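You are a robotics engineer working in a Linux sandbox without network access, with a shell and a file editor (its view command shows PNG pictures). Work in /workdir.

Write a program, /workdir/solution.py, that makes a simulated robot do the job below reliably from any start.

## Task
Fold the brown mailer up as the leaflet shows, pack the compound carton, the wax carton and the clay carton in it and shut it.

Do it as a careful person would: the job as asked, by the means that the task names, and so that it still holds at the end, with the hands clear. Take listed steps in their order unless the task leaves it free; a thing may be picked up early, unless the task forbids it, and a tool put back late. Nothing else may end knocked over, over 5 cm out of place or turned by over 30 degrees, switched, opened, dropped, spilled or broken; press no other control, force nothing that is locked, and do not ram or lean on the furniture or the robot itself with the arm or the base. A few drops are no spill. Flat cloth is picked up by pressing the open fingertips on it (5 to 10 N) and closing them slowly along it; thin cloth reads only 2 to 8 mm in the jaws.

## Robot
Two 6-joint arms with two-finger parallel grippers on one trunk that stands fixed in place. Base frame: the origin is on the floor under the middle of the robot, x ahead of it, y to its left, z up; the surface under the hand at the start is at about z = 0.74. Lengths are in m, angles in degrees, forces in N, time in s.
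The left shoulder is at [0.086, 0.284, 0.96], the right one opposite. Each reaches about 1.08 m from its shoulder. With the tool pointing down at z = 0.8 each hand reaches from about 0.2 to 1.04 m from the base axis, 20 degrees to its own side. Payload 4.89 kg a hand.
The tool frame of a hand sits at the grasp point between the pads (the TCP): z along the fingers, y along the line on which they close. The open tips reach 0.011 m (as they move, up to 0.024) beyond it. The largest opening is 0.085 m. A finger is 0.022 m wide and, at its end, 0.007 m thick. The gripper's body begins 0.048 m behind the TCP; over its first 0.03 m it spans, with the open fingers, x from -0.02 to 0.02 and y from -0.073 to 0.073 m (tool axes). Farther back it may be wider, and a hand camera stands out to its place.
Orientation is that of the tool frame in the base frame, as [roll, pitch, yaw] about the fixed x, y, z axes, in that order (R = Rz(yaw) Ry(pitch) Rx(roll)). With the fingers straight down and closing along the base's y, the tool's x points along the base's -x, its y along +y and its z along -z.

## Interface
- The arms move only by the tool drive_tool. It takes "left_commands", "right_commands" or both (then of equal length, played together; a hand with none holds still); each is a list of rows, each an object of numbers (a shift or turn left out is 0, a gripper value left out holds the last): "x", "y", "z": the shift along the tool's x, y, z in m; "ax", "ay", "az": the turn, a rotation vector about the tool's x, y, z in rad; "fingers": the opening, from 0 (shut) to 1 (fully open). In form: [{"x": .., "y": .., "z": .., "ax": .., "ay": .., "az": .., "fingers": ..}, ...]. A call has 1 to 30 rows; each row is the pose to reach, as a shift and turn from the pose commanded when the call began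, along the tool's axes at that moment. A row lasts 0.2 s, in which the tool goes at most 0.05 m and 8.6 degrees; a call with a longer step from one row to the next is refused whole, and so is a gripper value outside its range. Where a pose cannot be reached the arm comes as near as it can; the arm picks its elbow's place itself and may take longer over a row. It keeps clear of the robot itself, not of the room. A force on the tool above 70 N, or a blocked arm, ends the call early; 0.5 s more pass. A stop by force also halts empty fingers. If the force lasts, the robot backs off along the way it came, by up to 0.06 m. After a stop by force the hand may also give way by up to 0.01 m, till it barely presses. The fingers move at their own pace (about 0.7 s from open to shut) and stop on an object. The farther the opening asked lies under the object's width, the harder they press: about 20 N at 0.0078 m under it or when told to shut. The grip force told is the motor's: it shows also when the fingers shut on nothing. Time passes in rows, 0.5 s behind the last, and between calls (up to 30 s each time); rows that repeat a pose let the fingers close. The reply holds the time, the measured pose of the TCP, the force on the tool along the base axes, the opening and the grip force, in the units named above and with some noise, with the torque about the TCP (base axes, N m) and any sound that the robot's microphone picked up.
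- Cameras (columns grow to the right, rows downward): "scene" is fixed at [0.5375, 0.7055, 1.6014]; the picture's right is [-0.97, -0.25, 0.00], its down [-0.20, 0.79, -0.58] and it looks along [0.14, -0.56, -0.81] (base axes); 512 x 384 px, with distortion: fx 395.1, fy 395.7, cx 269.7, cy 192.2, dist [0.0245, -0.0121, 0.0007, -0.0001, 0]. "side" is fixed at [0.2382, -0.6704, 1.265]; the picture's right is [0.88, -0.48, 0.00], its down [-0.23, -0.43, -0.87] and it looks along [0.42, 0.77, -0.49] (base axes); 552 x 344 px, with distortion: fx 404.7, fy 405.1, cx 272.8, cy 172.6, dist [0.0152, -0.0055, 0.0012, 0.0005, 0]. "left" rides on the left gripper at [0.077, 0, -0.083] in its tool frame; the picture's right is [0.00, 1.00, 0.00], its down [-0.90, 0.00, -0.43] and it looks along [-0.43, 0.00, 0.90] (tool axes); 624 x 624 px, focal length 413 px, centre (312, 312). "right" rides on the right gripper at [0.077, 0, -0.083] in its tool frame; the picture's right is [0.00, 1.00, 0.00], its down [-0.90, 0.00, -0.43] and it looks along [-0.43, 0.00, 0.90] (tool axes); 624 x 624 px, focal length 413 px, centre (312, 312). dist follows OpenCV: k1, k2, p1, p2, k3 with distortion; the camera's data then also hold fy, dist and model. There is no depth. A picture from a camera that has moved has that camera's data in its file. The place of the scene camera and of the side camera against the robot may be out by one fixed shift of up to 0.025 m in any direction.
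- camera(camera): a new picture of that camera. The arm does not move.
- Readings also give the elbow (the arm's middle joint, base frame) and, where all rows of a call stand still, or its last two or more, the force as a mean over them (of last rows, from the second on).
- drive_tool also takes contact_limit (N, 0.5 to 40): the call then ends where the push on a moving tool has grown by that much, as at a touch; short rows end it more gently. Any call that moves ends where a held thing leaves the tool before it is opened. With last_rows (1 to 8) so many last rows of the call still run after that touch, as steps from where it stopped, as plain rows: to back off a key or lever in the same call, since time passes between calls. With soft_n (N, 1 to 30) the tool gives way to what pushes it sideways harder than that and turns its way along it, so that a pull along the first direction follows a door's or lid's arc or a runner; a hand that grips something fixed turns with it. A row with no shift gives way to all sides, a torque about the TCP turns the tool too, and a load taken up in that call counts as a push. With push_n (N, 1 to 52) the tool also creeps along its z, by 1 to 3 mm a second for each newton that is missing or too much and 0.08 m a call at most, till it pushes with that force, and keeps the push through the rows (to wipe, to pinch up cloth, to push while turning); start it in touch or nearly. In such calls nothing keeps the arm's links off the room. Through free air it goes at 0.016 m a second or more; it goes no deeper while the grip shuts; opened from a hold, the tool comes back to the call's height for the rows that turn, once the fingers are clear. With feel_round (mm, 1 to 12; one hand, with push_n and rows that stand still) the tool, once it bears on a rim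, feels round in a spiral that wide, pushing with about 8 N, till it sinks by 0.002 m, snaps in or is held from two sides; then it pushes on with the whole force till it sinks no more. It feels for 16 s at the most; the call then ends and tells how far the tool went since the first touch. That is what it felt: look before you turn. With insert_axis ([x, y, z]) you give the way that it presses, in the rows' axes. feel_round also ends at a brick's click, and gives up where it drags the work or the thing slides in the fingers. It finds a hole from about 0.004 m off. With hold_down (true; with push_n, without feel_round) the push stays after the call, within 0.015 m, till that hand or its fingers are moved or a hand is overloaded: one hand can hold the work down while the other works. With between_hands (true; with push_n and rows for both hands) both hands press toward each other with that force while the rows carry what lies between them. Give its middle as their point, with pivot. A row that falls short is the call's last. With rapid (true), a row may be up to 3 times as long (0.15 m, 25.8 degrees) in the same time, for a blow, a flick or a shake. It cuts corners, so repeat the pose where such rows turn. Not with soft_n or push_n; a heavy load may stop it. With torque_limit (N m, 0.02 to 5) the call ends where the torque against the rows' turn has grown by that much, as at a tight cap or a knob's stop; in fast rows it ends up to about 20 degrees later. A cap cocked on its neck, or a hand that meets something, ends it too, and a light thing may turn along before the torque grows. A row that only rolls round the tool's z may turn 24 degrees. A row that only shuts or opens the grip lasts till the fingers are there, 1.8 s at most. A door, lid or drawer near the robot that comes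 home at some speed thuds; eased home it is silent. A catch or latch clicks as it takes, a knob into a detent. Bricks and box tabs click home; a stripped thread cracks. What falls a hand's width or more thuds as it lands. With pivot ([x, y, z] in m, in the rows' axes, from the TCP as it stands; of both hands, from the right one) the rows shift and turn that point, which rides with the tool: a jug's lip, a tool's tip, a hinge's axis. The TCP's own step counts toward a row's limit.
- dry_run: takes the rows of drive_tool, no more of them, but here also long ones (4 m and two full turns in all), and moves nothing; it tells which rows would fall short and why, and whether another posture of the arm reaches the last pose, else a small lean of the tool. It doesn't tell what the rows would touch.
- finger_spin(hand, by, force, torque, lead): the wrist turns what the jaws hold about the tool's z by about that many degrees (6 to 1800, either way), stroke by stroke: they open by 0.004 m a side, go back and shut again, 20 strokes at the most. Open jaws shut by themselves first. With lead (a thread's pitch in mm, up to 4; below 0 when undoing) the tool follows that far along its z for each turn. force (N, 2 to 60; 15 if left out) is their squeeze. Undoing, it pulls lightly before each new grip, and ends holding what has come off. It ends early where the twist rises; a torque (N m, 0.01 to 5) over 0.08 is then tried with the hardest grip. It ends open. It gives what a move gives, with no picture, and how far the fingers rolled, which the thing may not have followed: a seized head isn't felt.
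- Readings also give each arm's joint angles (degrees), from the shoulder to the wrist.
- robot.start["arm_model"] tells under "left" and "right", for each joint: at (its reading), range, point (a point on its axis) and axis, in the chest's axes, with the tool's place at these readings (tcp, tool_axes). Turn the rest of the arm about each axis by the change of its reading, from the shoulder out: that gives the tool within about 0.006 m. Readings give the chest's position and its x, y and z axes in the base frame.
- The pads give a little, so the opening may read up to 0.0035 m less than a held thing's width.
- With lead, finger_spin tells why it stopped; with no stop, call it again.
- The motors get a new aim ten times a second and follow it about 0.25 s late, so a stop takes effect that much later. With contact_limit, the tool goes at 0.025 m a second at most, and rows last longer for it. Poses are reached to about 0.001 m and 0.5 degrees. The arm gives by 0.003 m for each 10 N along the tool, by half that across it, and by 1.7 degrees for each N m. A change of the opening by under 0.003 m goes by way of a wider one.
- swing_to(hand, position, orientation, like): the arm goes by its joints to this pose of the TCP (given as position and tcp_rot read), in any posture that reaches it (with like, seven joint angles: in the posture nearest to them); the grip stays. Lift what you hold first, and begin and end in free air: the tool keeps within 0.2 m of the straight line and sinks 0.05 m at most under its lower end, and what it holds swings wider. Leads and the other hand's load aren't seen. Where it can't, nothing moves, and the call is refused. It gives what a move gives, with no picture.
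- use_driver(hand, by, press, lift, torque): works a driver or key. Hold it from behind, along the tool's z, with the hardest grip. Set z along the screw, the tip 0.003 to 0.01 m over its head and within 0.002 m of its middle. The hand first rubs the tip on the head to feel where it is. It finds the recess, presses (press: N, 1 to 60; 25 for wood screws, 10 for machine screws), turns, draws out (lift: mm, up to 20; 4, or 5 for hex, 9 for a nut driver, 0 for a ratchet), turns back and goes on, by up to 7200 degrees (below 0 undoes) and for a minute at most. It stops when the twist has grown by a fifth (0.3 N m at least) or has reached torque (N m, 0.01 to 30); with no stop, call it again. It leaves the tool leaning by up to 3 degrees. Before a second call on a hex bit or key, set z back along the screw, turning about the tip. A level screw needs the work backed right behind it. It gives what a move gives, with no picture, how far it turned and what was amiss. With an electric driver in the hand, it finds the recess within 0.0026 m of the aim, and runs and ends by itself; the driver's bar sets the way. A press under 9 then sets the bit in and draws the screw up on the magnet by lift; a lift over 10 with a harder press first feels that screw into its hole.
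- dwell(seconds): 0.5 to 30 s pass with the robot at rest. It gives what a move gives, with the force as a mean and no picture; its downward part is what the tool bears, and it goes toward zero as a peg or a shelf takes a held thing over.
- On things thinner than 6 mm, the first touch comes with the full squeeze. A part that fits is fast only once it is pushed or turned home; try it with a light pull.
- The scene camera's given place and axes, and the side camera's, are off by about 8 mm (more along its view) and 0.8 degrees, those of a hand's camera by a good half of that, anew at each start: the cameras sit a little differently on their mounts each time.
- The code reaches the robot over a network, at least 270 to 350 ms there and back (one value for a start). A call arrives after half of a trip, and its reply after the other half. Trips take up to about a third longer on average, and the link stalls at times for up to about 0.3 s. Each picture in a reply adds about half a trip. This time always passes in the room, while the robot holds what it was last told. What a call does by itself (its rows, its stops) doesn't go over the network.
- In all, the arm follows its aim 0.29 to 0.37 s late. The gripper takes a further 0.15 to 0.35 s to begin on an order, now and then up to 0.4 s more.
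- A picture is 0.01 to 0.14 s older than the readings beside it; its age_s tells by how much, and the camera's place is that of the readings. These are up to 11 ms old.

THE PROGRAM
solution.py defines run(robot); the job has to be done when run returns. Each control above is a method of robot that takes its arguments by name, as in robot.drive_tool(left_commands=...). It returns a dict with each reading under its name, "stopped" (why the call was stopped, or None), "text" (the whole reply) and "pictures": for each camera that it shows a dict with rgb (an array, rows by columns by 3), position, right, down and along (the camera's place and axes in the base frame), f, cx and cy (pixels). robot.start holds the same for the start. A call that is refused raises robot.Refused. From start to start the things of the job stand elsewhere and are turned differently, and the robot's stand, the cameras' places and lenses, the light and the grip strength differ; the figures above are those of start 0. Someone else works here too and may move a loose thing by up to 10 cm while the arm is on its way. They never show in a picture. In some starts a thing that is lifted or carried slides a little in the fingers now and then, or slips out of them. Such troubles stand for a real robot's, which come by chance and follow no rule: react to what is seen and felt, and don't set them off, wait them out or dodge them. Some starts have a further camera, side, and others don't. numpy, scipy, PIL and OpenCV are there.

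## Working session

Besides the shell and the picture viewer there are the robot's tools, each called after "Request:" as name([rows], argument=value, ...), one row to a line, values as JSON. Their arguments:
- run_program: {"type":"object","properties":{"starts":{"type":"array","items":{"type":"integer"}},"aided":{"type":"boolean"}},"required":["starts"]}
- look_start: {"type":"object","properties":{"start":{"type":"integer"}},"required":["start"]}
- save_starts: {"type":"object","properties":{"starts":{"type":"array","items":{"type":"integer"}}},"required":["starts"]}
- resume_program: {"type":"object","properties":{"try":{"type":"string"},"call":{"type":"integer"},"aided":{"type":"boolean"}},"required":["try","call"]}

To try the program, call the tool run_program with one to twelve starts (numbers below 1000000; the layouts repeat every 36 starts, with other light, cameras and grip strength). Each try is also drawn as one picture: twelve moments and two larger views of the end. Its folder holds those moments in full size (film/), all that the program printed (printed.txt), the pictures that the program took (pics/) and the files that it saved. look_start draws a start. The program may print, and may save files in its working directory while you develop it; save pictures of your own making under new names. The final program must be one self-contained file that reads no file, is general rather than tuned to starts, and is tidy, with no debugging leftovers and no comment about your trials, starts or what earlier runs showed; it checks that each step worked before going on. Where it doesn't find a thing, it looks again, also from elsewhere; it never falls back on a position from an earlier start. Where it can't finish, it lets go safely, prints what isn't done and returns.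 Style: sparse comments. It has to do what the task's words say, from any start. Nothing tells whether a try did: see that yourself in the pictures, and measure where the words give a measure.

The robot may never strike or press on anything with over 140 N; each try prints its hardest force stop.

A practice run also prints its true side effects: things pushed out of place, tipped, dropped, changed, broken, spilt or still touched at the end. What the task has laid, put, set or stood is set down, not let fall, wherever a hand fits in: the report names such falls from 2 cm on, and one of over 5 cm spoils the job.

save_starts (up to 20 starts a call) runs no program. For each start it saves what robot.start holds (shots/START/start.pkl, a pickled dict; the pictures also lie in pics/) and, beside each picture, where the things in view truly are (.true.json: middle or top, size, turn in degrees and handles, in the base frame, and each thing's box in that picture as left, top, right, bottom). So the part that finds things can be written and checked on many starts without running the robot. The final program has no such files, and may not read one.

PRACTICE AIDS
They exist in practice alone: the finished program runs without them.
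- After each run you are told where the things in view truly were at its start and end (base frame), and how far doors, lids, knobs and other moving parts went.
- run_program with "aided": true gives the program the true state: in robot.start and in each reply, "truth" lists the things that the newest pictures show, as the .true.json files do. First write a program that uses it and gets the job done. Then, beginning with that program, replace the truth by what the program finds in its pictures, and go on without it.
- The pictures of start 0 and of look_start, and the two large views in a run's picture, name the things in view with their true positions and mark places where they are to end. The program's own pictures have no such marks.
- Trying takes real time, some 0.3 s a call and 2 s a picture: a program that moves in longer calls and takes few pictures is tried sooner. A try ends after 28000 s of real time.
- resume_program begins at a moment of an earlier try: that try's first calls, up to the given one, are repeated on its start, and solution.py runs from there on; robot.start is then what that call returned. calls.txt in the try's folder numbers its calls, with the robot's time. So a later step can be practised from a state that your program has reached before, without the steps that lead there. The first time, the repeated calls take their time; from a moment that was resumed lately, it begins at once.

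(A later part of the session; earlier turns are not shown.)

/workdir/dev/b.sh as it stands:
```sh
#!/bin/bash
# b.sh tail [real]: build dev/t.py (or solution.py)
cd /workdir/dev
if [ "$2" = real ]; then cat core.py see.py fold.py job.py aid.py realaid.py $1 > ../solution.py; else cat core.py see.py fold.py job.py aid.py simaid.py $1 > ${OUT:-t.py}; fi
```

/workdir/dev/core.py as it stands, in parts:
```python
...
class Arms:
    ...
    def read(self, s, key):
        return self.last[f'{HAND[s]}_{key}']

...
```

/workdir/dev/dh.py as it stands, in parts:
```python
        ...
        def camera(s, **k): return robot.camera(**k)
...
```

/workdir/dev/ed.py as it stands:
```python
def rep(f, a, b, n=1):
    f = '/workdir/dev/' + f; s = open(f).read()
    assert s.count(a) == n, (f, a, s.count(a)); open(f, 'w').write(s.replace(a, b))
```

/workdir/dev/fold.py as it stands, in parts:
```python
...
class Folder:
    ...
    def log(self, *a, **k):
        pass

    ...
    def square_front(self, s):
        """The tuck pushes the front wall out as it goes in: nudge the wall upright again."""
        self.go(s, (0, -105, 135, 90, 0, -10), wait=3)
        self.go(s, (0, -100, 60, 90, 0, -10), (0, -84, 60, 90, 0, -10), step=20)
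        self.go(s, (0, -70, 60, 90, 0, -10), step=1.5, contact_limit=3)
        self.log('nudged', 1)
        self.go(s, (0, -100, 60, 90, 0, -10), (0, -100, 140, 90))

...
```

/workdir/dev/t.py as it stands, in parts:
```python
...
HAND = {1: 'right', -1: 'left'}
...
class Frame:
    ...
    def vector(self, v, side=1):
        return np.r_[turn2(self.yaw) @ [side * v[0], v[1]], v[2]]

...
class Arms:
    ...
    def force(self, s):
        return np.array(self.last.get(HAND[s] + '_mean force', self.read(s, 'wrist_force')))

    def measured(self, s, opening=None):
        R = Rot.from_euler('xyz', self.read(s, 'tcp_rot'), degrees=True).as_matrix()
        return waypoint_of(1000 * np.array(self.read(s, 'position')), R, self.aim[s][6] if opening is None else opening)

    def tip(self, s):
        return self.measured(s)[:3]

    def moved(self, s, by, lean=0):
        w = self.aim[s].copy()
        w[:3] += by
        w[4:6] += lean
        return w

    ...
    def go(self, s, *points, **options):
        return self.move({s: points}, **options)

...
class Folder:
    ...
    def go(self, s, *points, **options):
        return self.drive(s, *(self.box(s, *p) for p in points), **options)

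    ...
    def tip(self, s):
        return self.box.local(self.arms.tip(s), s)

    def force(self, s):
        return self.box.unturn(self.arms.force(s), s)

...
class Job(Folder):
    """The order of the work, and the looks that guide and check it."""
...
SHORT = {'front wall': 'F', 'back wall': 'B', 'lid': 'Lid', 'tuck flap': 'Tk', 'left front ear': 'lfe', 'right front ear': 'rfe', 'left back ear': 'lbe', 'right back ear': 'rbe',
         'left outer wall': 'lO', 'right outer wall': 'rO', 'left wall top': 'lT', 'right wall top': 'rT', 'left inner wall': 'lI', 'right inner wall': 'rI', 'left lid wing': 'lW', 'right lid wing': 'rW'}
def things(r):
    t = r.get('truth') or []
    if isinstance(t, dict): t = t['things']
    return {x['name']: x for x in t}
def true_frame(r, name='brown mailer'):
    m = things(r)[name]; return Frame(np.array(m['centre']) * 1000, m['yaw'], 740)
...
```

```bash
cd /workdir; python3 dev/final.py; mkdir -p dev/old/c9b; cp dev/core.py dev/see.py dev/fold.py dev/job.py solution.py dev/old/c9b/
python3 - <<'E'
import glob,re
for f in sorted(glob.glob('/workdir/runs/035_*/log.txt')):
    L=open(f).read().splitlines(); out=[]
    for i,l in enumerate(L):
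        if 'probe' in l:
            j=next(k for k in range(i,len(L)) if 'LOOK' in L[k])
            out.append('P'+''.join(f' {a}:{b}/{c}' for a,b,c in re.findall(r"'[lr]([fb])e': \((-?\d+), (-?\d+)\)",L[j])))
            e=next(k for k in range(j+1,len(L)) if 'LOOK' in L[k] and any(' ear ' in x for x in L[j:k]))
            out.append('A'+''.join(f' {a}:{b}/{c}' for a,b,c in re.findall(r"'[lr]([fb])e': \((-?\d+), (-?\d+)\)",L[e]))+' '+re.search(r'\] (\[.*?\])',L[e])[1])
    F=[m for l in L for m in re.findall(r'(l91|nudged|l73).* F(\d+)',l)]
    print(f.split('/')[-2][4:], ' | '.join(out), F, 'BAD',sum('BAD' in l for l in L))
E
grep -h "nudged" runs/035_*/log.txt | cut -c1-130; grep -hE "^ +(stop|heard)" runs/035_*/log.txt | sort | uniq -c | cut -c1-120; cat runs/035_*/printed.txt
```

```text
1196 lines; longest 135
start153 P f:-11/-11 b:-5/-19 | A f:80/81 b:81/79 [0.86] | P f:-11/-10 b:-5/-6 | A f:82/82 b:78/79 [0.91] [('l73', '85')] BAD 0
start159 P f:-11/-10 b:-6/-6 | A f:80/80 b:81/80 [0.88] | P f:-11/-10 b:-5/-6 | A f:82/80 b:77/79 [0.89] [('l91', '89')] BAD 0
start162 P f:80/-12 b:-5/-6 | A f:80/81 b:81/80 [0.91] | P f:-12/-12 b:-5/-6 | A f:81/80 b:80/80 [0.91] [] BAD 0
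start166 P f:-11/-10 b:-4/-5 | A f:79/80 b:80/80 [0.93] | P f:-11/-10 b:-4/-5 | A f:82/81 b:78/80 [0.9] [('l91', '89')] BAD 0
start168 P f:-10/-10 b:-6/-6 | A f:80/81 b:80/78 [0.92] | P f:-10/-10 b:-5/-6 | A f:82/80 b:78/79 [0.89] [('l91', '89')] BAD 0
start169 P f:-7/-7 b:-5/-6 | A f:80/80 b:81/84 [0.89] | P f:-7/-7 b:-5/-6 | A f:83/81 b:77/81 [0.87] [('l91', '89')] BAD 0
start172 P f:-11/-10 b:-6/-6 | A f:80/81 b:81/83 [0.88] | P f:-11/-10 b:-6/-6 | A f:82/81 b:78/81 [0.87] [('l91', '89')] BAD 0
start174 P f:-11/-10 b:-5/-6 | A f:80/81 b:81/80 [0.9] | P f:-11/-10 b:-5/-6 | A f:84/81 b:77/78 [0.9] [('l91', '89')] BAD 0
start175 P f:-11/-10 b:-6/-6 | A f:80/81 b:81/80 [0.87] | P f:-10/-10 b:-6/-6 | A f:82/79 b:78/79 [0.88] [('l73', '87'), ('l91', '86'), ('nudged', '88')] BAD 0
start176 P f:-11/-10 b:-6/-6 | A f:80/81 b:81/79 [0.9] | P f:-10/-10 b:-5/-6 | A f:81/81 b:78/78 [0.88] [('l91', '89')] BAD 0
start177 P f:-11/-10 b:-5/-18 | A f:80/81 b:81/81 [0.88] | P f:-11/-10 b:-5/-5 | A f:81/81 b:78/78 [0.88] [] BAD 0
start178 P f:80/-14 b:-4/-6 | A f:80/81 b:80/80 [0.85] | P f:-15/-14 b:-6/-6 | A f:82/81 b:78/80 [0.89] [('l91', '89')] BAD 1
  939 nudged   l(-0 -80 60.6) f(0.0 1.5 0.4) r(2 83 54.8) f(-0.1 0.9 0.5) |  | off [1. 4.] -1
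  900 nudged   l(0 -78 59.5) f(0.7 -0.4 -0.2) r(1 82 54.0) f(0.2 1.2 -0.3) |  | off [1. 3.] -1
  875 nudged   l(-2 -81 60.8) f(1.2 -0.3 -0.5) r(0 82 55.6) f(0.9 0.9 0.6) |  | off [1. 3.] -1
  857 nudged   l(-0 -76 61.0) f(-0.1 -0.1 0.3) r(1 83 54.1) f(0.1 1.4 -0.4) |  | off [0. 4.] -0
  887 nudged   l(2 -78 61.0) f(1.7 -0.1 0.0) r(1 82 55.4) f(1.1 1.9 0.2) |  | off [0. 3.] -0
  961 nudged   l(1 -77 60.7) f(-1.3 -0.1 0.7) r(1 83 54.8) f(-0.1 0.2 0.1) |  | off [1. 4.] -1
 1001 nudged   l(0 -81 60.6) f(1.1 0.4 -0.6) r(1 82 54.5) f(0.2 0.1 -0.2) |  | off [1. 1.] 0
  887 nudged   l(1 -77 61.4) f(0.2 -0.2 -0.4) r(-1 83 54.0) f(0.1 0.6 -0.4) |  | off [1. 4.] 0
  883 nudged   l(-0 -80 58.7) f(-0.9 -0.0 -0.3) r(-1 83 56.5) f(-0.8 0.5 0.4) | F88 | off [1. 4.] -0
  856 nudged   l(-0 -76 60.9) f(0.6 -0.5 0.5) r(0 84 55.4) f(-0.0 1.7 1.6) |  | off [2. 4.] -1
 1016 nudged   l(-2 -80 59.8) f(-0.8 -0.3 -0.6) r(2 83 56.7) f(0.9 0.0 0.2) |  | off [1. 3.] 0
  903 nudged   l(0 -78 60.5) f(0.3 -0.4 -0.1) r(0 82 55.3) f(0.5 0.6 0.0) |  | off [1. 2.] -1
     19       heard click, click
```

```bash
cd /workdir; tail -22 runs/035_start153/calls.txt | tr '\n' ';'; grep -E " (l55|l70|l73|l91|nudged|shut|pressed) " runs/035_start153/log.txt | tail -7 | cut -c1-170; grep BAD runs/035_start178/log.txt | cut -c1-200
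```

```text
394 914.1 s drive_tool;395 917.1 s drive_tool;396 918.9 s drive_tool;397 921.8 s drive_tool;398 925.6 s drive_tool;399 928.2 s drive_tool;400 931.8 s drive_tool;401 933.0 s drive_tool;402 935.1 s drive_tool;403 937.1 s drive_tool;404 938.9 s drive_tool;405 940.4 s drive_tool;406 945.0 s drive_tool;407 945.4 s camera;408 947.1 s drive_tool;409 947.4 s camera;410 950.6 s drive_tool;411 954.6 s drive_tool;412 954.9 s camera;413 958.7 s drive_tool;414 960.3 s drive_tool;415 960.6 s camera;  922 l55      l(1 -25 134.2) f(0.9 -2.3 2.8) g47.5 r(2 84 54.6) f(0.5 1.1 1.4) | Lid48 Tk108 | off [2. 4.] -1
  926 l70      l(-0 -40 100.8) f(0.8 -1.1 2.3) g51.0 r(2 84 54.2) f(-0.0 0.5 0.1) | Lid66 Tk102 | off [1. 4.] -1
  928 l73      l(0 -59 117.8) f(-1.3 0.4 3.3) g70.4 r(2 84 54.2) f(0.2 -0.4 0.6) | F85 Lid70 Tk100 | off [2. 1.] -1
  932 l91      l(1 -64 82.5) f(-1.2 0.6 4.3) g70.5 r(2 84 54.2) f(0.0 0.1 -0.2) | Lid91 Tk89 | off [2. 1.] -1
  939 nudged   l(-0 -80 60.6) f(0.0 1.5 0.4) r(2 83 54.8) f(-0.1 0.9 0.5) |  | off [1. 4.] -1
  945 shut     l(-1 -102 140.1) f(-0.1 0.4 0.2) | lI89 | off [1. 4.] -1
  955 pressed  l(-0 -54 74.1) f(-1.0 -1.5 6.6) |  | off [ 1. -1.] -0
  529 LOOK [32] [0.92] 0.4s prior [-2.3 -3.  -0.4] err [ 3.6  2.  -0.4] {'rO': (43, 92)} BAD
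```

```bash
cd /workdir/dev; cat > nd.py <<'E'
def run(robot):
    j = Job(robot); a = j.arms
    a.last = robot.camera(camera='scene') if not things(a.last).get('brown mailer') else a.last
    j.box = true_frame(a.last); a.aim = {s: a.measured(s, 0) for s in HAND}
    def show(tag):
        r = robot.camera(camera='scene'); T = things(r)
        print(tag, j.tip(-1).round(1), j.force(-1).round(1), j.force(1).round(1), {v: round(T['brown mailer ' + k]['now'], 1) for k, v in SHORT.items() if 'brown mailer ' + k in T and v in ('F', 'B', 'Lid', 'Tk', 'lT', 'rT')}, [T['brown mailer ' + k]['centre'] for k in ('left front ear',) if 'brown mailer ' + k in T], T['brown mailer']['centre'], T['brown mailer'].get('tilt'))
    show('start')
    for n in 4, 7, 10, 14:
        a.go(-1, a.aim[-1], wait=10, push_n=n, along=j.box.vector((0, 1, 0)))
        show(f'push {n}')
        a.go(-1, a.moved(-1, j.box.vector((0, -12, 0))), wait=2)
        show('   off')
        a.go(-1, a.moved(-1, j.box.vector((0, 6, 0))), wait=2)
E
./b.sh nd.py real
```

```text
(no output)
```

Request:
resume_program(try="035_start153", call=404, aided=true)

```text
start 153: the program ran to its end; ended at 969 s after 21 calls; force stops 0; side effects: parcel front is still touched; parcel back is still touched; parcel flap is still touched; picture: runs/036_start153/film.png
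truly, at the start (base frame, m): brown mailer middle [0.687, -0.185, 0.741], turned -47.0 degrees; compound carton middle [0.579, 0.354, 0.749], turned 23.0 degrees; brown mailer inside top [0.69, -0.182, 0.743], turned -47.0 degrees; wax carton middle [0.57, -0.406, 0.748], turned 45.0 degrees; clay carton middle [0.643, -0.518, 0.748], turned 159.0 degrees; brown mailer left back ear middle [0.672, -0.013, 0.741], turned to 0.0 degrees (shut 90.0, open 0.0); brown mailer left lid wing middle [0.759, 0.051, 0.741], turned to 0.0 degrees (shut 90.0, open 0.0); brown mailer left wall top middle [0.561, -0.047, 0.741], turned to 0.0 degrees (shut 90.0, open 0.0); brown mailer left inner wall middle [0.533, -0.017, 0.741], turned to 0.0 degrees (shut 90.0, open 0.0); brown mailer left outer wall middle [0.588, -0.077, 0.741], turned to 0.0 degrees (shut 90.0, open 0.0); brown mailer back wall middle [0.766, -0.113, 0.741], turned to -0.0 degrees (shut 90.0, open 0.0); brown mailer lid middle [0.843, -0.042, 0.741], turned to 0.0 degrees (shut 90.0, open 0.0); brown mailer left front ear middle [0.517, -0.155, 0.741], turned to -0.0 degrees (shut 90.0, open 0.0); brown mailer right front ear middle [0.702, -0.356, 0.741], turned to -0.0 degrees (shut 90.0, open 0.0); brown mailer tuck flap middle [0.917, 0.027, 0.741], turned to -0.0 degrees (shut 90.0, open 0.0); brown mailer front wall middle [0.609, -0.257, 0.741], turned to 0.0 degrees (shut 90.0, open 0.0)
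truly, at the end (base frame, m): brown mailer middle [0.631, -0.001, 0.741], turned -91.0 degrees; compound carton middle [0.637, 0.065, 0.752], turned 0.0 degrees; brown mailer inside top [0.635, -0.001, 0.743], turned -91.0 degrees; wax carton middle [0.634, -0.061, 0.751], turned -1.0 degrees; clay carton middle [0.633, 0.006, 0.751], turned 179.0 degrees; brown mailer back wall middle [0.699, -0.002, 0.779], turned to 91.0 degrees (shut 90.0, open 0.0); brown mailer front wall middle [0.561, 0.0, 0.779], turned to 89.3 degrees (shut 90.0, open 0.0); brown mailer tuck flap middle [0.564, 0.0, 0.778], turned to 88.7 degrees (shut 90.0, open 0.0); brown mailer lid middle [0.631, -0.001, 0.814], turned to 91.0 degrees (shut 90.0, open 0.0); brown mailer right back ear middle [0.667, -0.106, 0.777], turned to 89.6 degrees (shut 90.0, open 0.0); brown mailer right lid wing middle [0.63, -0.098, 0.786], turned to 89.2 degrees (shut 90.0, open 0.0); brown mailer right front ear middle [0.592, -0.106, 0.778], turned to 89.6 degrees (shut 90.0, open 0.0); brown mailer left front ear middle [0.594, 0.105, 0.778], turned to 89.6 degrees (shut 90.0, open 0.0); brown mailer right wall top middle [0.63, -0.106, 0.816], turned to 92.0 degrees (shut 90.0, open 0.0); brown mailer right outer wall middle [0.63, -0.109, 0.779], turned to 89.7 degrees (shut 90.0, open 0.0); brown mailer left back ear middle [0.669, 0.104, 0.777], turned to 89.6 degrees (shut 90.0, open 0.0)
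truly, parts that move: brown mailer left back ear turns from 90 (shut) to 0 (open) degrees: 0 at the start, -19.4 to 149.7 on the way, 89.6 at the end; brown mailer left lid wing turns from 90 (shut) to 0 (open) degrees: 0 at the start, -0.1 to 161.1 on the way, 89.3 at the end; brown mailer left wall top turns from 90 (shut) to 0 (open) degrees: 0 at the start, -0.8 to 94.5 on the way, 90.8 at the end; brown mailer left inner wall turns from 90 (shut) to 0 (open) degrees: 0 at the start, -0.1 to 135.5 on the way, 87.8 at the end; brown mailer left outer wall turns from 90 (shut) to 0 (open) degrees: 0 at the start, -0.1 to 91.8 on the way, 89.6 at the end; brown mailer back wall turns from 90 (shut) to 0 (open) degrees: -0 at the start, -0 to 145.9 on the way, 91 at the end; brown mailer lid turns from 90 (shut) to 0 (open) degrees: 0 at the start, -10.1 to 91 on the way, 91 at the end; brown mailer left front ear turns from 90 (shut) to 0 (open) degrees: -0 at the start, -28.2 to 154.4 on the way, 89.6 at the end
start [ -0.3 -84.6  60.7] [ 0.  -0.6  0.8] [0.1 0.3 0.2] {'F': 85.1, 'B': 91.0, 'Lid': 90.9, 'Tk': 88.6, 'rT': 92.1} [[0.589, 0.105, 0.78]] [0.63, 0.0, 0.741] 0
push 4 [ -0.1 -81.3  61.8] [-0.3 -2.2  1.9] [-0.   1.5  0.1] {'F': 85.8, 'B': 91.0, 'Lid': 90.9, 'Tk': 88.7, 'rT': 92.1} [[0.59, 0.105, 0.78]] [0.63, 0.0, 0.741] 0
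   off [  0.3 -94.   60.6] [-0.2 -0.  -0.2] [ 0.2  0.1 -0.1] {'F': 85.8, 'B': 91.0, 'Lid': 90.9, 'Tk': 88.7, 'rT': 92.1} [[0.59, 0.105, 0.78]] [0.63, 0.0, 0.741] 0
push 7 [  0.2 -78.3  61.6] [ 0.3 -2.5  1.8] [0.1 1.6 0.2] {'F': 89.3, 'B': 91.0, 'Lid': 90.9, 'Tk': 88.7, 'rT': 92.1} [[0.593, 0.105, 0.778]] [0.63, 0.0, 0.741] 0
   off [  0.8 -91.1  59.9] [ 0.2 -0.1  0. ] [-0.2  0.1 -0.1] {'F': 89.3, 'B': 91.0, 'Lid': 90.9, 'Tk': 88.7, 'rT': 92.1} [[0.593, 0.105, 0.778]] [0.63, 0.0, 0.741] 0
push 10 [ -0.3 -76.   61.8] [ 0.1 -6.7  2.9] [-0.1  5.3 -1.1] {'F': 89.3, 'B': 91.0, 'Lid': 91.0, 'Tk': 88.7, 'rT': 92.1} [[0.595, 0.105, 0.778]] [0.632, -0.001, 0.741] 0
   off [ -0.2 -85.6  60.5] [-0.1  0.  -0.1] [0.1 0.8 0.1] {'F': 89.3, 'B': 91.0, 'Lid': 91.0, 'Tk': 88.7, 'rT': 92.1} [[0.593, 0.105, 0.778]] [0.63, 0.0, 0.741] 0
push 14 [ -0.1 -74.8  61.8] [  0.9 -11.    5.1] [ 0.4  9.1 -2.4] {'F': 89.3, 'B': 91.0, 'Lid': 91.0, 'Tk': 88.7, 'rT': 92.0} [[0.597, 0.104, 0.778]] [0.633, -0.001, 0.742] 0
   off [  0.  -83.   60.3] [0.1 0.  0. ] [ 0.   0.4 -0.3] {'F': 89.3, 'B': 91.0, 'Lid': 91.0, 'Tk': 88.7, 'rT': 92.0} [[0.593, 0.105, 0.778]] [0.63, 0.0, 0.741] 0
```

```bash
cd /workdir/dev; python3 - <<'E'
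from ed import rep
rep('fold.py', "self.go(s, (0, -70, 60, 90, 0, -10), step=1.5, contact_limit=3)", "self.go(s, (0, -72, 60, 90, 0, -10), step=1.5, contact_limit=7)")
rep('fold.py', '"""The tuck pushes the front wall out as it goes in: nudge the wall upright again."""', '"""The tuck pushes the front wall out as it goes in: nudge the wall upright against the other hand."""')
E
MU_CARD=0.4 EDGE=0.45 ./s.sh nil.py 10 > /tmp/i2.txt 2>&1; grep -E "Not done|EXC|robot [0-9]|l91|clear|nudged" /tmp/i2.txt | cut -c1-190
cd ..; python3 dev/final.py; python3 -m pyflakes solution.py 2>/dev/null; diff dev/old/c8/solution_033.py solution.py; cp solution.py dev/old/c9b/solution_037.py; cp dev/core.py dev/see.py dev/fold.py dev/job.py dev/old/c9b/
```

```text
  591 l91      l(0 -63 82.6) f(-1.1 -0.6 7.4) g70.8 r(-0 82 55.1) f(0.0 0.0 0.0) | Lid91 Tk88 rT85 lI90 rI90 lW95 rW95 | off [0. 1.] 0  T l:lid=4
  596 nudged   l(0 -76 60.3) f(0.1 -1.1 -0.1) r(-0 85 55.2) f(0.1 1.6 0.0) | F91 B90 Lid93 Tk87 rI89 lW94 rW94 | off [0. 3.] 0  T l*:frontwall=6 r*:backwall=11
robot 611s, real 68s, calls 336, fmax 53
1196 lines; longest 135
504a505,511
>     def drive(self, s, *points, **options):
>         """A move that only an expected touch may end: a stop by force also ends the other hand's hold."""
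>         arrived = self.arms.go(s, *points, **options)
>         if not arrived and 'contact_limit' not in options:
>             raise Missed('a move was stopped')
>         return arrived
> 
506c513
<         return self.arms.go(s, *(self.box(s, *p) for p in points), **options)
---
>         return self.drive(s, *(self.box(s, *p) for p in points), **options)
529c536
<         arms.go(s, *ramp, wait=3, push_n=newtons, along=[0, 0, -1], hold_down=True)
---
>         self.drive(s, *ramp, wait=3, push_n=newtons, along=[0, 0, -1], hold_down=True)
580c587
<             arms.go(s, *arc, wait=2, push_n=newtons, along=-facing((a + b) / 2))
---
>             self.drive(s, *arc, wait=2, push_n=newtons, along=-facing((a + b) / 2))
585c592
<         arms.go(s, *(arms.moved(s, radius * (radial(t) - radial(b)) + off * facing(t)) for t, off in back), wait=1)
---
>         self.drive(s, *(arms.moved(s, radius * (radial(t) - radial(b)) + off * facing(t)) for t, off in back), wait=1)
610c617
<         """Come down along the waypoints and press at the last. False if something is in the way."""
---
>         """Come down along the waypoints and press at the last."""
613c620
<             return False
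---
>             raise Missed('something is in the way of the holding hand')
615d621
<         return True
618c624
<         return self.hold(s, 45, (-10, 45, 25, 0, 25, 5), (-10, 45, 12, 0, 25, 5))
---
>         self.hold(s, 45, (-10, 45, 25, 0, 25, 5), (-10, 45, 12, 0, 25, 5))
621c627
<         return self.hold(s, 50, *((10, -8, z, 0, 0, -15, 85) for z in (130, 40, 12)))
---
>         self.hold(s, 50, *((10, -8, z, 0, 0, -15, 85) for z in (130, 40, 12)))
624c630
<         if self.angles['front'] < 25:
---
>         if self.angles['front'] < 17:
655,656c661
<         if not self.hold(-1, 45, (230, 0, 130, 90, 18, 0, 70), (225, 0, 40, 90, 18, 0, 70), (225, 0, 12, 90, 18, 0, 70)):
<             raise Failed('the side flap could not be held')
---
>         self.hold(-1, 45, (230, 0, 130, 90, 18, 0, 70), (225, 0, 40, 90, 18, 0, 70), (225, 0, 12, 90, 18, 0, 70))
666c671
<         return self.hold(s, 40, (60, -5, 140, 90, 15), (45, -5, 90, 90, 15), (45, -5, 12, 90, 15))
---
>         self.hold(s, 40, (60, -5, 140, 90, 15), (45, -5, 90, 90, 15), (45, -5, 12, 90, 15))
670c675
<             ly = np.interp(a, (0, 45, 90, 155), (22, 0, -3, -10) if end > 0 else (-13, -5, 0, 4))
---
>             ly = np.interp(a, (-45, 0, 45, 90, 155), (22, 22, 0, -3, -10) if end > 0 else (-6, -13, -5, 0, 4))
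677,678c682,684
<             self.go(s, (225, end * 110, 90, -90, 59, end * 10), (177, end * 117, 35, *at(end, -30)[3:]),
<                     *(at(end, a) for a in range(-30, 100, 15)), step=25, wait=2)
---
>             wide, first = (117, -30) if end > 0 else (-132, -45)
>             self.go(s, (225, wide - 7 * end, 90, -90, 59, end * 10), (177, wide, 35, *at(end, first)[3:]),
>                     *(at(end, a) for a in range(first, 100, 15)), step=25, wait=2)
782c788
<         return self.hold(s, 40, (140, -35, 150, 90, 14, 0, 54), (110, -31, 110, 90, 14, 0, 54), (107, -31, 92, 90, 14, 0, 54))
---
>         self.hold(s, 40, (140, -35, 150, 90, 14, 0, 54), (110, -31, 110, 90, 14, 0, 54), (107, -31, 92, 90, 14, 0, 54))
802c808
<         self.arms.go(s, self.arms.moved(s, self.box.vector((0, *50 * upright(48)))))
---
>         self.drive(s, self.arms.moved(s, self.box.vector((0, *50 * upright(48)))))
831a838,839
>         self.drive(s, self.arms.moved(s, [0, 0, 45]))
>         self.square_front(s)
833c841,847
<         self.arms.go(s, self.arms.moved(s, [0, 0, 60]))
---
> 
>     def square_front(self, s):
>         """The tuck pushes the front wall out as it goes in: nudge the wall upright against the other hand."""
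>         self.go(s, (0, -105, 135, 90, 0, -10), wait=3)
>         self.go(s, (0, -100, 60, 90, 0, -10), (0, -84, 60, 90, 0, -10), step=20)
>         self.go(s, (0, -72, 60, 90, 0, -10), step=1.5, contact_limit=7)
>         self.go(s, (0, -100, 60, 90, 0, -10), (0, -100, 140, 90))
844a859
> ASTRIDE = 170, 20, 260, 0, 15
974c989
<             self.slide(between(self.box, self.goal, min(1.25, 1 / (off[0] / 150 + off[1] / 45))))
---
>             self.attempt(self.slide, between(self.box, self.goal, min(1.25, 1 / (off[0] / 150 + off[1] / 45))))
1019c1034
<             if how(s):
---
>             if self.attempt(how, s):
1025d1039
<                 self.arms.go(s, self.arms.moved(s, [0, 0, 100]))
1028a1043,1058
>     def hands_off(self):
>         for s in HAND:
>             if not (self.holder and self.holder[0] == s) and self.arms.aim[s][2] < TABLE + 240:
>                 self.arms.go(s, self.arms.moved(s, [0, 0, TABLE + 270 - self.arms.aim[s][2]]), step=5, contact_limit=15)
>         self.let_go()
>         self.stance = None
> 
>     def attempt(self, step, *args):
>         """False, with the hands off the mailer, if the step went amiss."""
>         try:
>             step(*args)
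>         except Missed:
>             self.hands_off()
>             return False
>         return True
> 
1034,1039c1064,1065
<             try:
<                 how()
<                 self.expect(wanted)
<             except Missed:
<                 self.arms.go(s, self.arms.moved(s, [0, 0, 100]))
<                 self.expect({name: self.angles[name] for name in wanted})
---
>             smooth = self.attempt(how)
>             self.expect(wanted if smooth else {name: self.angles[name] for name in wanted})
1041c1067
<             if all(self.angles[name] > .65 * angle for name, angle in wanted.items()):
---
>             if all(self.angles[name] > (.65 if smooth else .8) * angle for name, angle in wanted.items()):
1044a1071,1077
>     def roll_wall(self, s, hold):
>         if not self.holder:
>             self.look(s)
>             hold(-s)
>         self.look(s)
>         self.side_wall(s)
> 
1055c1088
<             self.bend(s, self.hold_base, lambda: self.ears(s), {HAND[s] + ' front ear': 80, HAND[s] + ' back ear': 80})
---
>             self.bend(s, self.hold_base, lambda: self.ears(s), {HAND[s] + ' front ear': 80, HAND[s] + ' back ear': 80}, ASTRIDE)
1059,1063c1092,1094
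<         self.look(1)
<         self.hold_ears(-1)
<         for s in 1, -1:
<             self.look(s)
<             self.side_wall(s)
---
>         for s, hold in (1, self.hold_ears), (-1, self.hold_wall):
>             if not any(self.attempt(self.roll_wall, s, hold) for _ in range(3)):
>                 raise Failed(f'the {HAND[s]} wall could not be rolled over')
1136,1137c1167,1168
<             self.shut(-1)
<             self.expect({'lid': 90, 'tuck': 90}, 3)
---
>             if self.attempt(self.shut, -1):
>                 self.expect({'lid': 90, 'tuck': 90}, 3)
1150,1152c1181
<         self.let_go()
<         for s in HAND:
<             self.arms.go(s, self.arms.moved(s, [0, 0, max(0, TABLE + 200 - self.arms.aim[s][2])]), contact_limit=15)
---
>         self.hands_off()
```

Request:
run_program(starts=[180,181,183,184,186,187,189,190,193,199,200,202])

```text
start 180: the program ran to its end; ended at 1010 s after 434 calls; force stops 0; side effects: none; picture: runs/037_start180/film.png
truly, at the start (base frame, m): brown mailer middle [0.684, 0.206, 0.741], turned 179.0 degrees; compound carton middle [0.627, 0.454, 0.749], turned 76.0 degrees; brown mailer inside top [0.684, 0.202, 0.743], turned 179.0 degrees; wax carton middle [0.751, -0.222, 0.748], turned 104.0 degrees; clay carton middle [0.598, -0.316, 0.748], turned 24.0 degrees; brown mailer front wall middle [0.686, 0.313, 0.741], turned to 0.0 degrees (shut 90.0, open 0.0); brown mailer right front ear middle [0.549, 0.314, 0.741], turned to -0.0 degrees (shut 90.0, open 0.0); brown mailer left front ear middle [0.822, 0.31, 0.741], turned to -0.0 degrees (shut 90.0, open 0.0); brown mailer right outer wall middle [0.538, 0.209, 0.741], turned to 0.0 degrees (shut 90.0, open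 0.0); brown mailer left outer wall middle [0.83, 0.204, 0.741], turned to 0.0 degrees (shut 90.0, open 0.0); brown mailer tuck flap middle [0.679, -0.106, 0.741], turned to -0.0 degrees (shut 90.0, open 0.0); brown mailer right wall top middle [0.497, 0.209, 0.741], turned to 0.0 degrees (shut 90.0, open 0.0); brown mailer left wall top middle [0.871, 0.204, 0.741], turned to 0.0 degrees (shut 90.0, open 0.0); brown mailer right lid wing middle [0.555, -0.004, 0.741], turned to 0.0 degrees (shut 90.0, open 0.0); brown mailer right inner wall middle [0.457, 0.21, 0.741], turned to 0.0 degrees (shut 90.0, open 0.0); brown mailer left inner wall middle [0.911, 0.203, 0.741], turned to 0.0 degrees (shut 90.0, open 0.0)
truly, at the end (base frame, m): brown mailer middle [0.578, 0.001, 0.741], turned -90.0 degrees; compound carton middle [0.581, 0.066, 0.752], turned 1.0 degrees; brown mailer inside top [0.582, 0.001, 0.743], turned -90.0 degrees; wax carton middle [0.582, -0.059, 0.751], turned 179.0 degrees; clay carton middle [0.582, 0.007, 0.751], turned 0.0 degrees; brown mailer left wall top middle [0.578, 0.106, 0.816], turned to 92.4 degrees (shut 90.0, open 0.0); brown mailer right wall top middle [0.578, -0.105, 0.816], turned to 93.2 degrees (shut 90.0, open 0.0); brown mailer left front ear middle [0.54, 0.106, 0.778], turned to 89.6 degrees (shut 90.0, open 0.0); brown mailer left lid wing middle [0.579, 0.098, 0.786], turned to 89.2 degrees (shut 90.0, open 0.0); brown mailer right front ear middle [0.54, -0.105, 0.778], turned to 89.6 degrees (shut 90.0, open 0.0); brown mailer right lid wing middle [0.579, -0.096, 0.786], turned to 91.5 degrees (shut 90.0, open 0.0); brown mailer left outer wall middle [0.578, 0.109, 0.779], turned to 89.7 degrees (shut 90.0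, open 0.0); brown mailer right outer wall middle [0.578, -0.108, 0.779], turned to 89.7 degrees (shut 90.0, open 0.0); brown mailer left inner wall middle [0.578, 0.102, 0.779], turned to 87.0 degrees (shut 90.0, open 0.0); brown mailer right inner wall middle [0.578, -0.101, 0.779], turned to 86.3 degrees (shut 90.0, open 0.0); brown mailer left back ear middle [0.615, 0.106, 0.777], turned to 89.6 degrees (shut 90.0, open 0.0)
truly, parts that move: brown mailer front wall turns from 90 (shut) to 0 (open) degrees: 0 at the start, 0 to 147.4 on the way, 89.3 at the end; brown mailer right front ear turns from 90 (shut) to 0 (open) degrees: -0 at the start, -27.9 to 156.7 on the way, 89.6 at the end; brown mailer left front ear turns from 90 (shut) to 0 (open) degrees: -0 at the start, -27.9 to 151 on the way, 89.6 at the end; brown mailer right outer wall turns from 90 (shut) to 0 (open) degrees: 0 at the start, 0 to 94.4 on the way, 89.7 at the end; brown mailer left outer wall turns from 90 (shut) to 0 (open) degrees: 0 at the start, -0.1 to 90.4 on the way, 89.7 at the end; brown mailer tuck flap turns from 90 (shut) to 0 (open) degrees: -0 at the start, -0 to 107 on the way, 88.7 at the end; brown mailer right wall top turns from 90 (shut) to 0 (open) degrees: 0 at the start, 0 to 94.6 on the way, 93.2 at the end; brown mailer left wall top turns from 90 (shut) to 0 (open) degrees: 0 at the start, -0.8 to 94.2 on the way, 92.4 at the end

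start 181: the program ran to its end; ended at 944 s after 406 calls; force stops 0; side effects: none; picture: runs/037_start181/film.png
truly, at the start (base frame, m): brown mailer middle [0.69, -0.09, 0.741], turned -30.0 degrees; compound carton middle [0.654, 0.454, 0.749], turned -15.0 degrees; brown mailer inside top [0.692, -0.087, 0.743], turned -30.0 degrees; wax carton middle [0.495, -0.266, 0.748], turned 172.0 degrees; clay carton middle [0.619, -0.287, 0.748], turned -49.0 degrees; brown mailer front wall middle [0.637, -0.183, 0.741], turned to 0.0 degrees (shut 90.0, open 0.0); brown mailer right front ear middle [0.757, -0.249, 0.741], turned to -0.0 degrees (shut 90.0, open 0.0); brown mailer left front ear middle [0.519, -0.115, 0.741], turned to -0.0 degrees (shut 90.0, open 0.0); brown mailer left lid wing middle [0.685, 0.156, 0.741], turned to 0.0 degrees (shut 90.0, open 0.0); brown mailer left back ear middle [0.623, 0.069, 0.741], turned to 0.0 degrees (shut 90.0, open 0.0); brown mailer right outer wall middle [0.817, -0.162, 0.741], turned to 0.0 degrees (shut 90.0, open 0.0); brown mailer left outer wall middle [0.563, -0.018, 0.741], turned to 0.0 degrees (shut 90.0, open 0.0); brown mailer left inner wall middle [0.492, 0.022, 0.741], turned to 0.0 degrees (shut 90.0, open 0.0); brown mailer left wall top middle [0.527, 0.002, 0.741], turned to 0.0 degrees (shut 90.0, open 0.0); brown mailer right wall top middle [0.852, -0.182, 0.741], turned to 0.0 degrees (shut 90.0, open 0.0); brown mailer right inner wall middle [0.887, -0.202, 0.741], turned to 0.0 degrees (shut 90.0, open 0.0)
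truly, at the end (base frame, m): brown mailer middle [0.583, 0.004, 0.741], turned -91.0 degrees; compound carton middle [0.589, 0.072, 0.752], turned 0.0 degrees; brown mailer inside top [0.587, 0.004, 0.743], turned -91.0 degrees; wax carton middle [0.589, -0.057, 0.751], turned -179.0 degrees; clay carton middle [0.587, 0.009, 0.751], turned -1.0 degrees; brown mailer left wall top middle [0.585, 0.109, 0.816], turned to 92.8 degrees (shut 90.0, open 0.0); brown mailer right wall top middle [0.581, -0.101, 0.816], turned to 93.0 degrees (shut 90.0, open 0.0); brown mailer left front ear middle [0.547, 0.11, 0.778], turned to 89.6 degrees (shut 90.0, open 0.0); brown mailer left lid wing middle [0.585, 0.101, 0.786], turned to 89.2 degrees (shut 90.0, open 0.0); brown mailer right lid wing middle [0.582, -0.093, 0.786], turned to 89.2 degrees (shut 90.0, open 0.0); brown mailer right front ear middle [0.543, -0.101, 0.778], turned to 89.6 degrees (shut 90.0, open 0.0); brown mailer left outer wall middle [0.585, 0.112, 0.779], turned to 89.7 degrees (shut 90.0, open 0.0); brown mailer right outer wall middle [0.581, -0.105, 0.779], turned to 89.7 degrees (shut 90.0, open 0.0); brown mailer left inner wall middle [0.585, 0.105, 0.779], turned to 86.6 degrees (shut 90.0, open 0.0); brown mailer right inner wall middle [0.581, -0.097, 0.779], turned to 86.5 degrees (shut 90.0, open 0.0); brown mailer left back ear middle [0.622, 0.108, 0.777], turned to 89.6 degrees (shut 90.0, open 0.0)
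truly, parts that move: brown mailer front wall turns from 90 (shut) to 0 (open) degrees: 0 at the start, 0 to 149 on the way, 89.3 at the end; brown mailer right front ear turns from 90 (shut) to 0 (open) degrees: -0 at the start, -34.2 to 152.5 on the way, 89.6 at the end; brown mailer left front ear turns from 90 (shut) to 0 (open) degrees: -0 at the start, -34.2 to 150.4 on the way, 89.6 at the end; brown mailer left lid wing turns from 90 (shut) to 0 (open) degrees: 0 at the start, -0.1 to 162.3 on the way, 89.2 at the end; brown mailer left back ear turns from 90 (shut) to 0 (open) degrees: 0 at the start, -18.9 to 151 on the way, 89.6 at the end; brown mailer right outer wall turns from 90 (shut) to 0 (open) degrees: 0 at the start, 0 to 94.2 on the way, 89.7 at the end; brown mailer left outer wall turns from 90 (shut) to 0 (open) degrees: 0 at the start, -0.1 to 93 on the way, 89.7 at the end; brown mailer left inner wall turns from 90 (shut) to 0 (open) degrees: 0 at the start, 0 to 136.6 on the way, 86.6 at the end

start 183: the program ran to its end; ended at 933 s after 399 calls; force stops 0; side effects: none; picture: runs/037_start183/film.png
truly, at the start (base frame, m): brown mailer middle [0.632, -0.086, 0.741], turned -61.0 degrees; compound carton middle [0.603, 0.296, 0.749], turned -81.0 degrees; brown mailer inside top [0.636, -0.084, 0.743], turned -61.0 degrees; wax carton middle [0.625, -0.474, 0.748], turned -140.0 degrees; clay carton middle [0.527, -0.376, 0.748], turned 79.0 degrees; brown mailer left back ear middle [0.659, 0.084, 0.741], turned to 0.0 degrees (shut 90.0, open 0.0); brown mailer left wall top middle [0.543, 0.078, 0.741], turned to 0.0 degrees (shut 90.0, open 0.0); brown mailer left outer wall middle [0.562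, 0.042, 0.741], turned to 0.0 degrees (shut 90.0, open 0.0); brown mailer left inner wall middle [0.523, 0.114, 0.741], turned to 0.0 degrees (shut 90.0, open 0.0); brown mailer right front ear middle [0.605, -0.256, 0.741], turned to -0.0 degrees (shut 90.0, open 0.0); brown mailer left lid wing middle [0.758, 0.126, 0.741], turned to 0.0 degrees (shut 90.0, open 0.0); brown mailer left front ear middle [0.475, -0.017, 0.741], turned to -0.0 degrees (shut 90.0, open 0.0); brown mailer back wall middle [0.726, -0.035, 0.741], turned to -0.0 degrees (shut 90.0, open 0.0); brown mailer right inner wall middle [0.741, -0.285, 0.741], turned to 0.0 degrees (shut 90.0, open 0.0); brown mailer right wall top middle [0.722, -0.25, 0.741], turned to 0.0 degrees (shut 90.0, open 0.0); brown mailer right outer wall middle [0.702, -0.214, 0.741], turned to 0.0 degrees (shut 90.0, open 0.0)
truly, at the end (base frame, m): brown mailer middle [0.636, 0.002, 0.741], turned -89.0 degrees; compound carton middle [0.64, 0.065, 0.752], turned 1.0 degrees; brown mailer inside top [0.64, 0.002, 0.743], turned -89.0 degrees; wax carton middle [0.64, -0.054, 0.751], turned -180.0 degrees; clay carton middle [0.642, 0.007, 0.751], turned 1.0 degrees; brown mailer left wall top middle [0.633, 0.107, 0.816], turned to 92.8 degrees (shut 90.0, open 0.0); brown mailer right wall top middle [0.638, -0.103, 0.816], turned to 93.3 degrees (shut 90.0, open 0.0); brown mailer left lid wing middle [0.634, 0.099, 0.786], turned to 89.2 degrees (shut 90.0, open 0.0); brown mailer left front ear middle [0.595, 0.106, 0.778], turned to 89.6 degrees (shut 90.0, open 0.0); brown mailer left outer wall middle [0.633, 0.11, 0.779], turned to 89.7 degrees (shut 90.0, open 0.0); brown mailer right lid wing middle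 [0.638, -0.096, 0.786], turned to 89.2 degrees (shut 90.0, open 0.0); brown mailer right front ear middle [0.6, -0.104, 0.778], turned to 89.6 degrees (shut 90.0, open 0.0); brown mailer left inner wall middle [0.633, 0.103, 0.779], turned to 86.6 degrees (shut 90.0, open 0.0); brown mailer right outer wall middle [0.638, -0.107, 0.779], turned to 89.7 degrees (shut 90.0, open 0.0); brown mailer right inner wall middle [0.638, -0.1, 0.779], turned to 86.2 degrees (shut 90.0, open 0.0); brown mailer left back ear middle [0.67, 0.108, 0.777], turned to 89.6 degrees (shut 90.0, open 0.0)
truly, parts that move: brown mailer left back ear turns from 90 (shut) to 0 (open) degrees: 0 at the start, -18.5 to 149.8 on the way, 89.6 at the end; brown mailer left wall top turns from 90 (shut) to 0 (open) degrees: 0 at the start, -0.7 to 94.4 on the way, 92.8 at the end; brown mailer left outer wall turns from 90 (shut) to 0 (open) degrees: 0 at the start, -0.1 to 93.6 on the way, 89.7 at the end; brown mailer left inner wall turns from 90 (shut) to 0 (open) degrees: 0 at the start, 0 to 138.3 on the way, 86.6 at the end; brown mailer right front ear turns from 90 (shut) to 0 (open) degrees: -0 at the start, -35.2 to 151.7 on the way, 89.6 at the end; brown mailer left lid wing turns from 90 (shut) to 0 (open) degrees: 0 at the start, -0.8 to 162.5 on the way, 89.2 at the end; brown mailer left front ear turns from 90 (shut) to 0 (open) degrees: -0 at the start, -35.2 to 152.6 on the way, 89.6 at the end; brown mailer back wall turns from 90 (shut) to 0 (open) degrees: -0 at the start, -0 to 145.5 on the way, 91 at the end

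start 184: the program ran to its end; ended at 1001 s after 431 calls; force stops 0; side effects: none; picture: runs/037_start184/film.png
truly, at the start (base frame, m): brown mailer middle [0.693, -0.068, 0.741], turned -157.0 degrees; compound carton middle [0.624, 0.202, 0.749], turned -68.0 degrees; brown mailer inside top [0.694, -0.072, 0.743], turned -157.0 degrees; wax carton middle [0.5, -0.334, 0.748], turned 115.0 degrees; clay carton middle [0.752, -0.539, 0.748], turned 157.0 degrees; brown mailer front wall middle [0.651, 0.03, 0.741], turned to 0.0 degrees (shut 90.0, open 0.0); brown mailer left front ear middle [0.777, 0.082, 0.741], turned to -0.0 degrees (shut 90.0, open 0.0); brown mailer right lid wing middle [0.66, -0.312, 0.741], turned to 0.0 degrees (shut 90.0, open 0.0); brown mailer right front ear middle [0.526, -0.024, 0.741], turned to -0.0 degrees (shut 90.0, open 0.0); brown mailer right back ear middle [0.608, -0.218, 0.741], turned to 0.0 degrees (shut 90.0, open 0.0); brown mailer right inner wall middle [0.483, -0.157, 0.741], turned to 0.0 degrees (shut 90.0, open 0.0); brown mailer right wall top middle [0.52, -0.141, 0.741], turned to 0.0 degrees (shut 90.0, open 0.0); brown mailer left outer wall middle [0.827, -0.011, 0.741], turned to 0.0 degrees (shut 90.0, open 0.0); brown mailer right outer wall middle [0.558, -0.125, 0.741], turned to 0.0 degrees (shut 90.0, open 0.0); brown mailer left wall top middle [0.865, 0.005, 0.741], turned to 0.0 degrees (shut 90.0, open 0.0); brown mailer left inner wall middle [0.902, 0.021, 0.741], turned to 0.0 degrees (shut 90.0, open 0.0)
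truly, at the end (base frame, m): brown mailer middle [0.586, 0.003, 0.741], turned -92.0 degrees; compound carton middle [0.592, 0.067, 0.752], turned -1.0 degrees; brown mailer inside top [0.59, 0.003, 0.743], turned -92.0 degrees; wax carton middle [0.588, -0.057, 0.751], turned 180.0 degrees; clay carton middle [0.59, 0.01, 0.751], turned 178.0 degrees; brown mailer left wall top middle [0.589, 0.108, 0.816], turned to 92.7 degrees (shut 90.0, open 0.0); brown mailer right wall top middle [0.582, -0.102, 0.816], turned to 92.9 degrees (shut 90.0, open 0.0); brown mailer left lid wing middle [0.589, 0.1, 0.786], turned to 89.2 degrees (shut 90.0, open 0.0); brown mailer left front ear middle [0.551, 0.109, 0.778], turned to 89.6 degrees (shut 90.0, open 0.0); brown mailer left outer wall middle [0.589, 0.112, 0.779], turned to 89.7 degrees (shut 90.0, open 0.0); brown mailer right front ear middle [0.544, -0.101, 0.778], turned to 89.6 degrees (shut 90.0, open 0.0); brown mailer right lid wing middle [0.583, -0.093, 0.786], turned to 91.1 degrees (shut 90.0, open 0.0); brown mailer left inner wall middle [0.589, 0.104, 0.779], turned to 86.8 degrees (shut 90.0, open 0.0); brown mailer right outer wall middle [0.582, -0.105, 0.779], turned to 89.7 degrees (shut 90.0, open 0.0); brown mailer right inner wall middle [0.582, -0.098, 0.779], turned to 86.6 degrees (shut 90.0, open 0.0); brown mailer left back ear middle [0.626, 0.107, 0.777], turned to 89.6 degrees (shut 90.0, open 0.0)
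truly, parts that move: brown mailer front wall turns from 90 (shut) to 0 (open) degrees: 0 at the start, 0 to 147.9 on the way, 89.3 at the end; brown mailer left front ear turns from 90 (shut) to 0 (open) degrees: -0 at the start, -29.6 to 152.3 on the way, 89.6 at the end; brown mailer right lid wing turns from 90 (shut) to 0 (open) degrees: 0 at the start, -1.4 to 164.2 on the way, 91.1 at the end; brown mailer right front ear turns from 90 (shut) to 0 (open) degrees: -0 at the start, -29.6 to 151.7 on the way, 89.6 at the end; brown mailer right back ear turns from 90 (shut) to 0 (open) degrees: 0 at the start, -22.4 to 152 on the way, 89.6 at the end; brown mailer right inner wall turns from 90 (shut) to 0 (open) degrees: 0 at the start, -0.1 to 137.7 on the way, 86.6 at the end; brown mailer right wall top turns from 90 (shut) to 0 (open) degrees: 0 at the start, -0.1 to 94.6 on the way, 92.9 at the end; brown mailer left outer wall turns from 90 (shut) to 0 (open) degrees: 0 at the start, -0.1 to 93.2 on the way, 89.7 at the end

start 186: the program ran to its end; ended at 879 s after 380 calls; force stops 0; side effects: none; picture: runs/037_start186/film.png
truly, at the start (base frame, m): brown mailer middle [0.666, 0.009, 0.741], turned -92.0 degrees; compound carton middle [0.612, 0.414, 0.749], turned 87.0 degrees; brown mailer inside top [0.67, 0.009, 0.743], turned -92.0 degrees; wax carton middle [0.636, -0.318, 0.748], turned -4.0 degrees; clay carton middle [0.819, -0.309, 0.748], turned -60.0 degrees; brown mailer right inner wall middle [0.659, -0.218, 0.741], turned to 0.0 degrees (shut 90.0, open 0.0); brown mailer left front ear middle [0.565, 0.148, 0.741], turned to -0.0 degrees (shut 90.0, open 0.0); brown mailer right wall top middle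 [0.66, -0.178, 0.741], turned to 0.0 degrees (shut 90.0, open 0.0); brown mailer right outer wall middle [0.662, -0.137, 0.741], turned to 0.0 degrees (shut 90.0, open 0.0); brown mailer left outer wall middle [0.67, 0.155, 0.741], turned to 0.0 degrees (shut 90.0, open 0.0); brown mailer left wall top middle [0.671, 0.196, 0.741], turned to 0.0 degrees (shut 90.0, open 0.0); brown mailer right front ear middle [0.557, -0.124, 0.741], turned to -0.0 degrees (shut 90.0, open 0.0); brown mailer front wall middle [0.56, 0.012, 0.741], turned to 0.0 degrees (shut 90.0, open 0.0); brown mailer left inner wall middle [0.673, 0.236, 0.741], turned to 0.0 degrees (shut 90.0, open 0.0); brown mailer right back ear middle [0.767, -0.13, 0.741], turned to 0.0 degrees (shut 90.0, open 0.0); brown mailer left back ear middle [0.775, 0.142, 0.741], turned to 0.0 degrees (shut 90.0, open 0.0)
truly, at the end (base frame, m): brown mailer middle [0.634, 0.001, 0.741], turned -91.0 degrees; compound carton middle [0.635, 0.068, 0.752], turned 0.0 degrees; brown mailer inside top [0.638, 0.001, 0.743], turned -91.0 degrees; wax carton middle [0.637, -0.057, 0.751], turned -2.0 degrees; clay carton middle [0.638, 0.009, 0.751], turned -1.0 degrees; brown mailer left wall top middle [0.635, 0.106, 0.816], turned to 92.4 degrees (shut 90.0, open 0.0); brown mailer right wall top middle [0.633, -0.104, 0.817], turned to 88.6 degrees (shut 90.0, open 0.0); brown mailer left front ear middle [0.597, 0.106, 0.778], turned to 89.6 degrees (shut 90.0, open 0.0); brown mailer left lid wing middle [0.635, 0.098, 0.786], turned to 89.2 degrees (shut 90.0, open 0.0); brown mailer left outer wall middle [0.635, 0.109, 0.779], turned to 89.7 degrees (shut 90.0, open 0.0); brown mailer right lid wing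 middle [0.633, -0.097, 0.786], turned to 89.2 degrees (shut 90.0, open 0.0); brown mailer right front ear middle [0.595, -0.104, 0.778], turned to 89.6 degrees (shut 90.0, open 0.0); brown mailer left inner wall middle [0.635, 0.102, 0.779], turned to 87.0 degrees (shut 90.0, open 0.0); brown mailer right outer wall middle [0.633, -0.108, 0.779], turned to 89.6 degrees (shut 90.0, open 0.0); brown mailer right inner wall middle [0.633, -0.101, 0.78], turned to 90.8 degrees (shut 90.0, open 0.0); brown mailer left back ear middle [0.672, 0.106, 0.777], turned to 89.6 degrees (shut 90.0, open 0.0)
truly, parts that move: brown mailer right inner wall turns from 90 (shut) to 0 (open) degrees: 0 at the start, -0.1 to 137.8 on the way, 90.8 at the end; brown mailer left front ear turns from 90 (shut) to 0 (open) degrees: -0 at the start, -27.9 to 152.1 on the way, 89.6 at the end; brown mailer right wall top turns from 90 (shut) to 0 (open) degrees: 0 at the start, 0 to 90.1 on the way, 88.6 at the end; brown mailer right outer wall turns from 90 (shut) to 0 (open) degrees: 0 at the start, 0 to 93.3 on the way, 89.6 at the end; brown mailer left outer wall turns from 90 (shut) to 0 (open) degrees: 0 at the start, 0 to 92 on the way, 89.7 at the end; brown mailer left wall top turns from 90 (shut) to 0 (open) degrees: 0 at the start, -0.7 to 94.3 on the way, 92.4 at the end; brown mailer right front ear turns from 90 (shut) to 0 (open) degrees: -0 at the start, -27.9 to 154 on the way, 89.6 at the end; brown mailer front wall turns from 90 (shut) to 0 (open) degrees: 0 at the start, 0 to 147.1 on the way, 89.3 at the end

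start 187: the program ran to its end; ended at 893 s after 374 calls; force stops 0; side effects: none; picture: runs/037_start187/film.png
truly, at the start (base frame, m): brown mailer middle [0.634, 0.078, 0.741], turned -71.0 degrees; compound carton middle [0.624, 0.458, 0.749], turned 42.0 degrees; brown mailer inside top [0.638, 0.079, 0.743], turned -71.0 degrees; wax carton middle [0.525, -0.354, 0.748], turned 42.0 degrees; clay carton middle [0.769, -0.259, 0.748], turned 127.0 degrees; brown mailer left outer wall middle [0.588, 0.216, 0.741], turned to 0.0 degrees (shut 90.0, open 0.0); brown mailer left wall top middle [0.575, 0.255, 0.741], turned to 0.0 degrees (shut 90.0, open 0.0); brown mailer left inner wall middle [0.562, 0.293, 0.741], turned to 0.0 degrees (shut 90.0, open 0.0); brown mailer left back ear middle [0.69, 0.241, 0.741], turned to 0.0 degrees (shut 90.0, open 0.0); brown mailer left front ear middle [0.491, 0.174, 0.741], turned to -0.0 degrees (shut 90.0, open 0.0); brown mailer right inner wall middle [0.707, -0.137, 0.741], turned to 0.0 degrees (shut 90.0, open 0.0); brown mailer right front ear middle [0.579, -0.085, 0.741], turned to -0.0 degrees (shut 90.0, open 0.0); brown mailer right wall top middle [0.694, -0.099, 0.741], turned to 0.0 degrees (shut 90.0, open 0.0); brown mailer back wall middle [0.736, 0.112, 0.741], turned to -0.0 degrees (shut 90.0, open 0.0); brown mailer front wall middle [0.534, 0.044, 0.741], turned to 0.0 degrees (shut 90.0, open 0.0); brown mailer right outer wall middle [0.681, -0.06, 0.741], turned to 0.0 degrees (shut 90.0, open 0.0)
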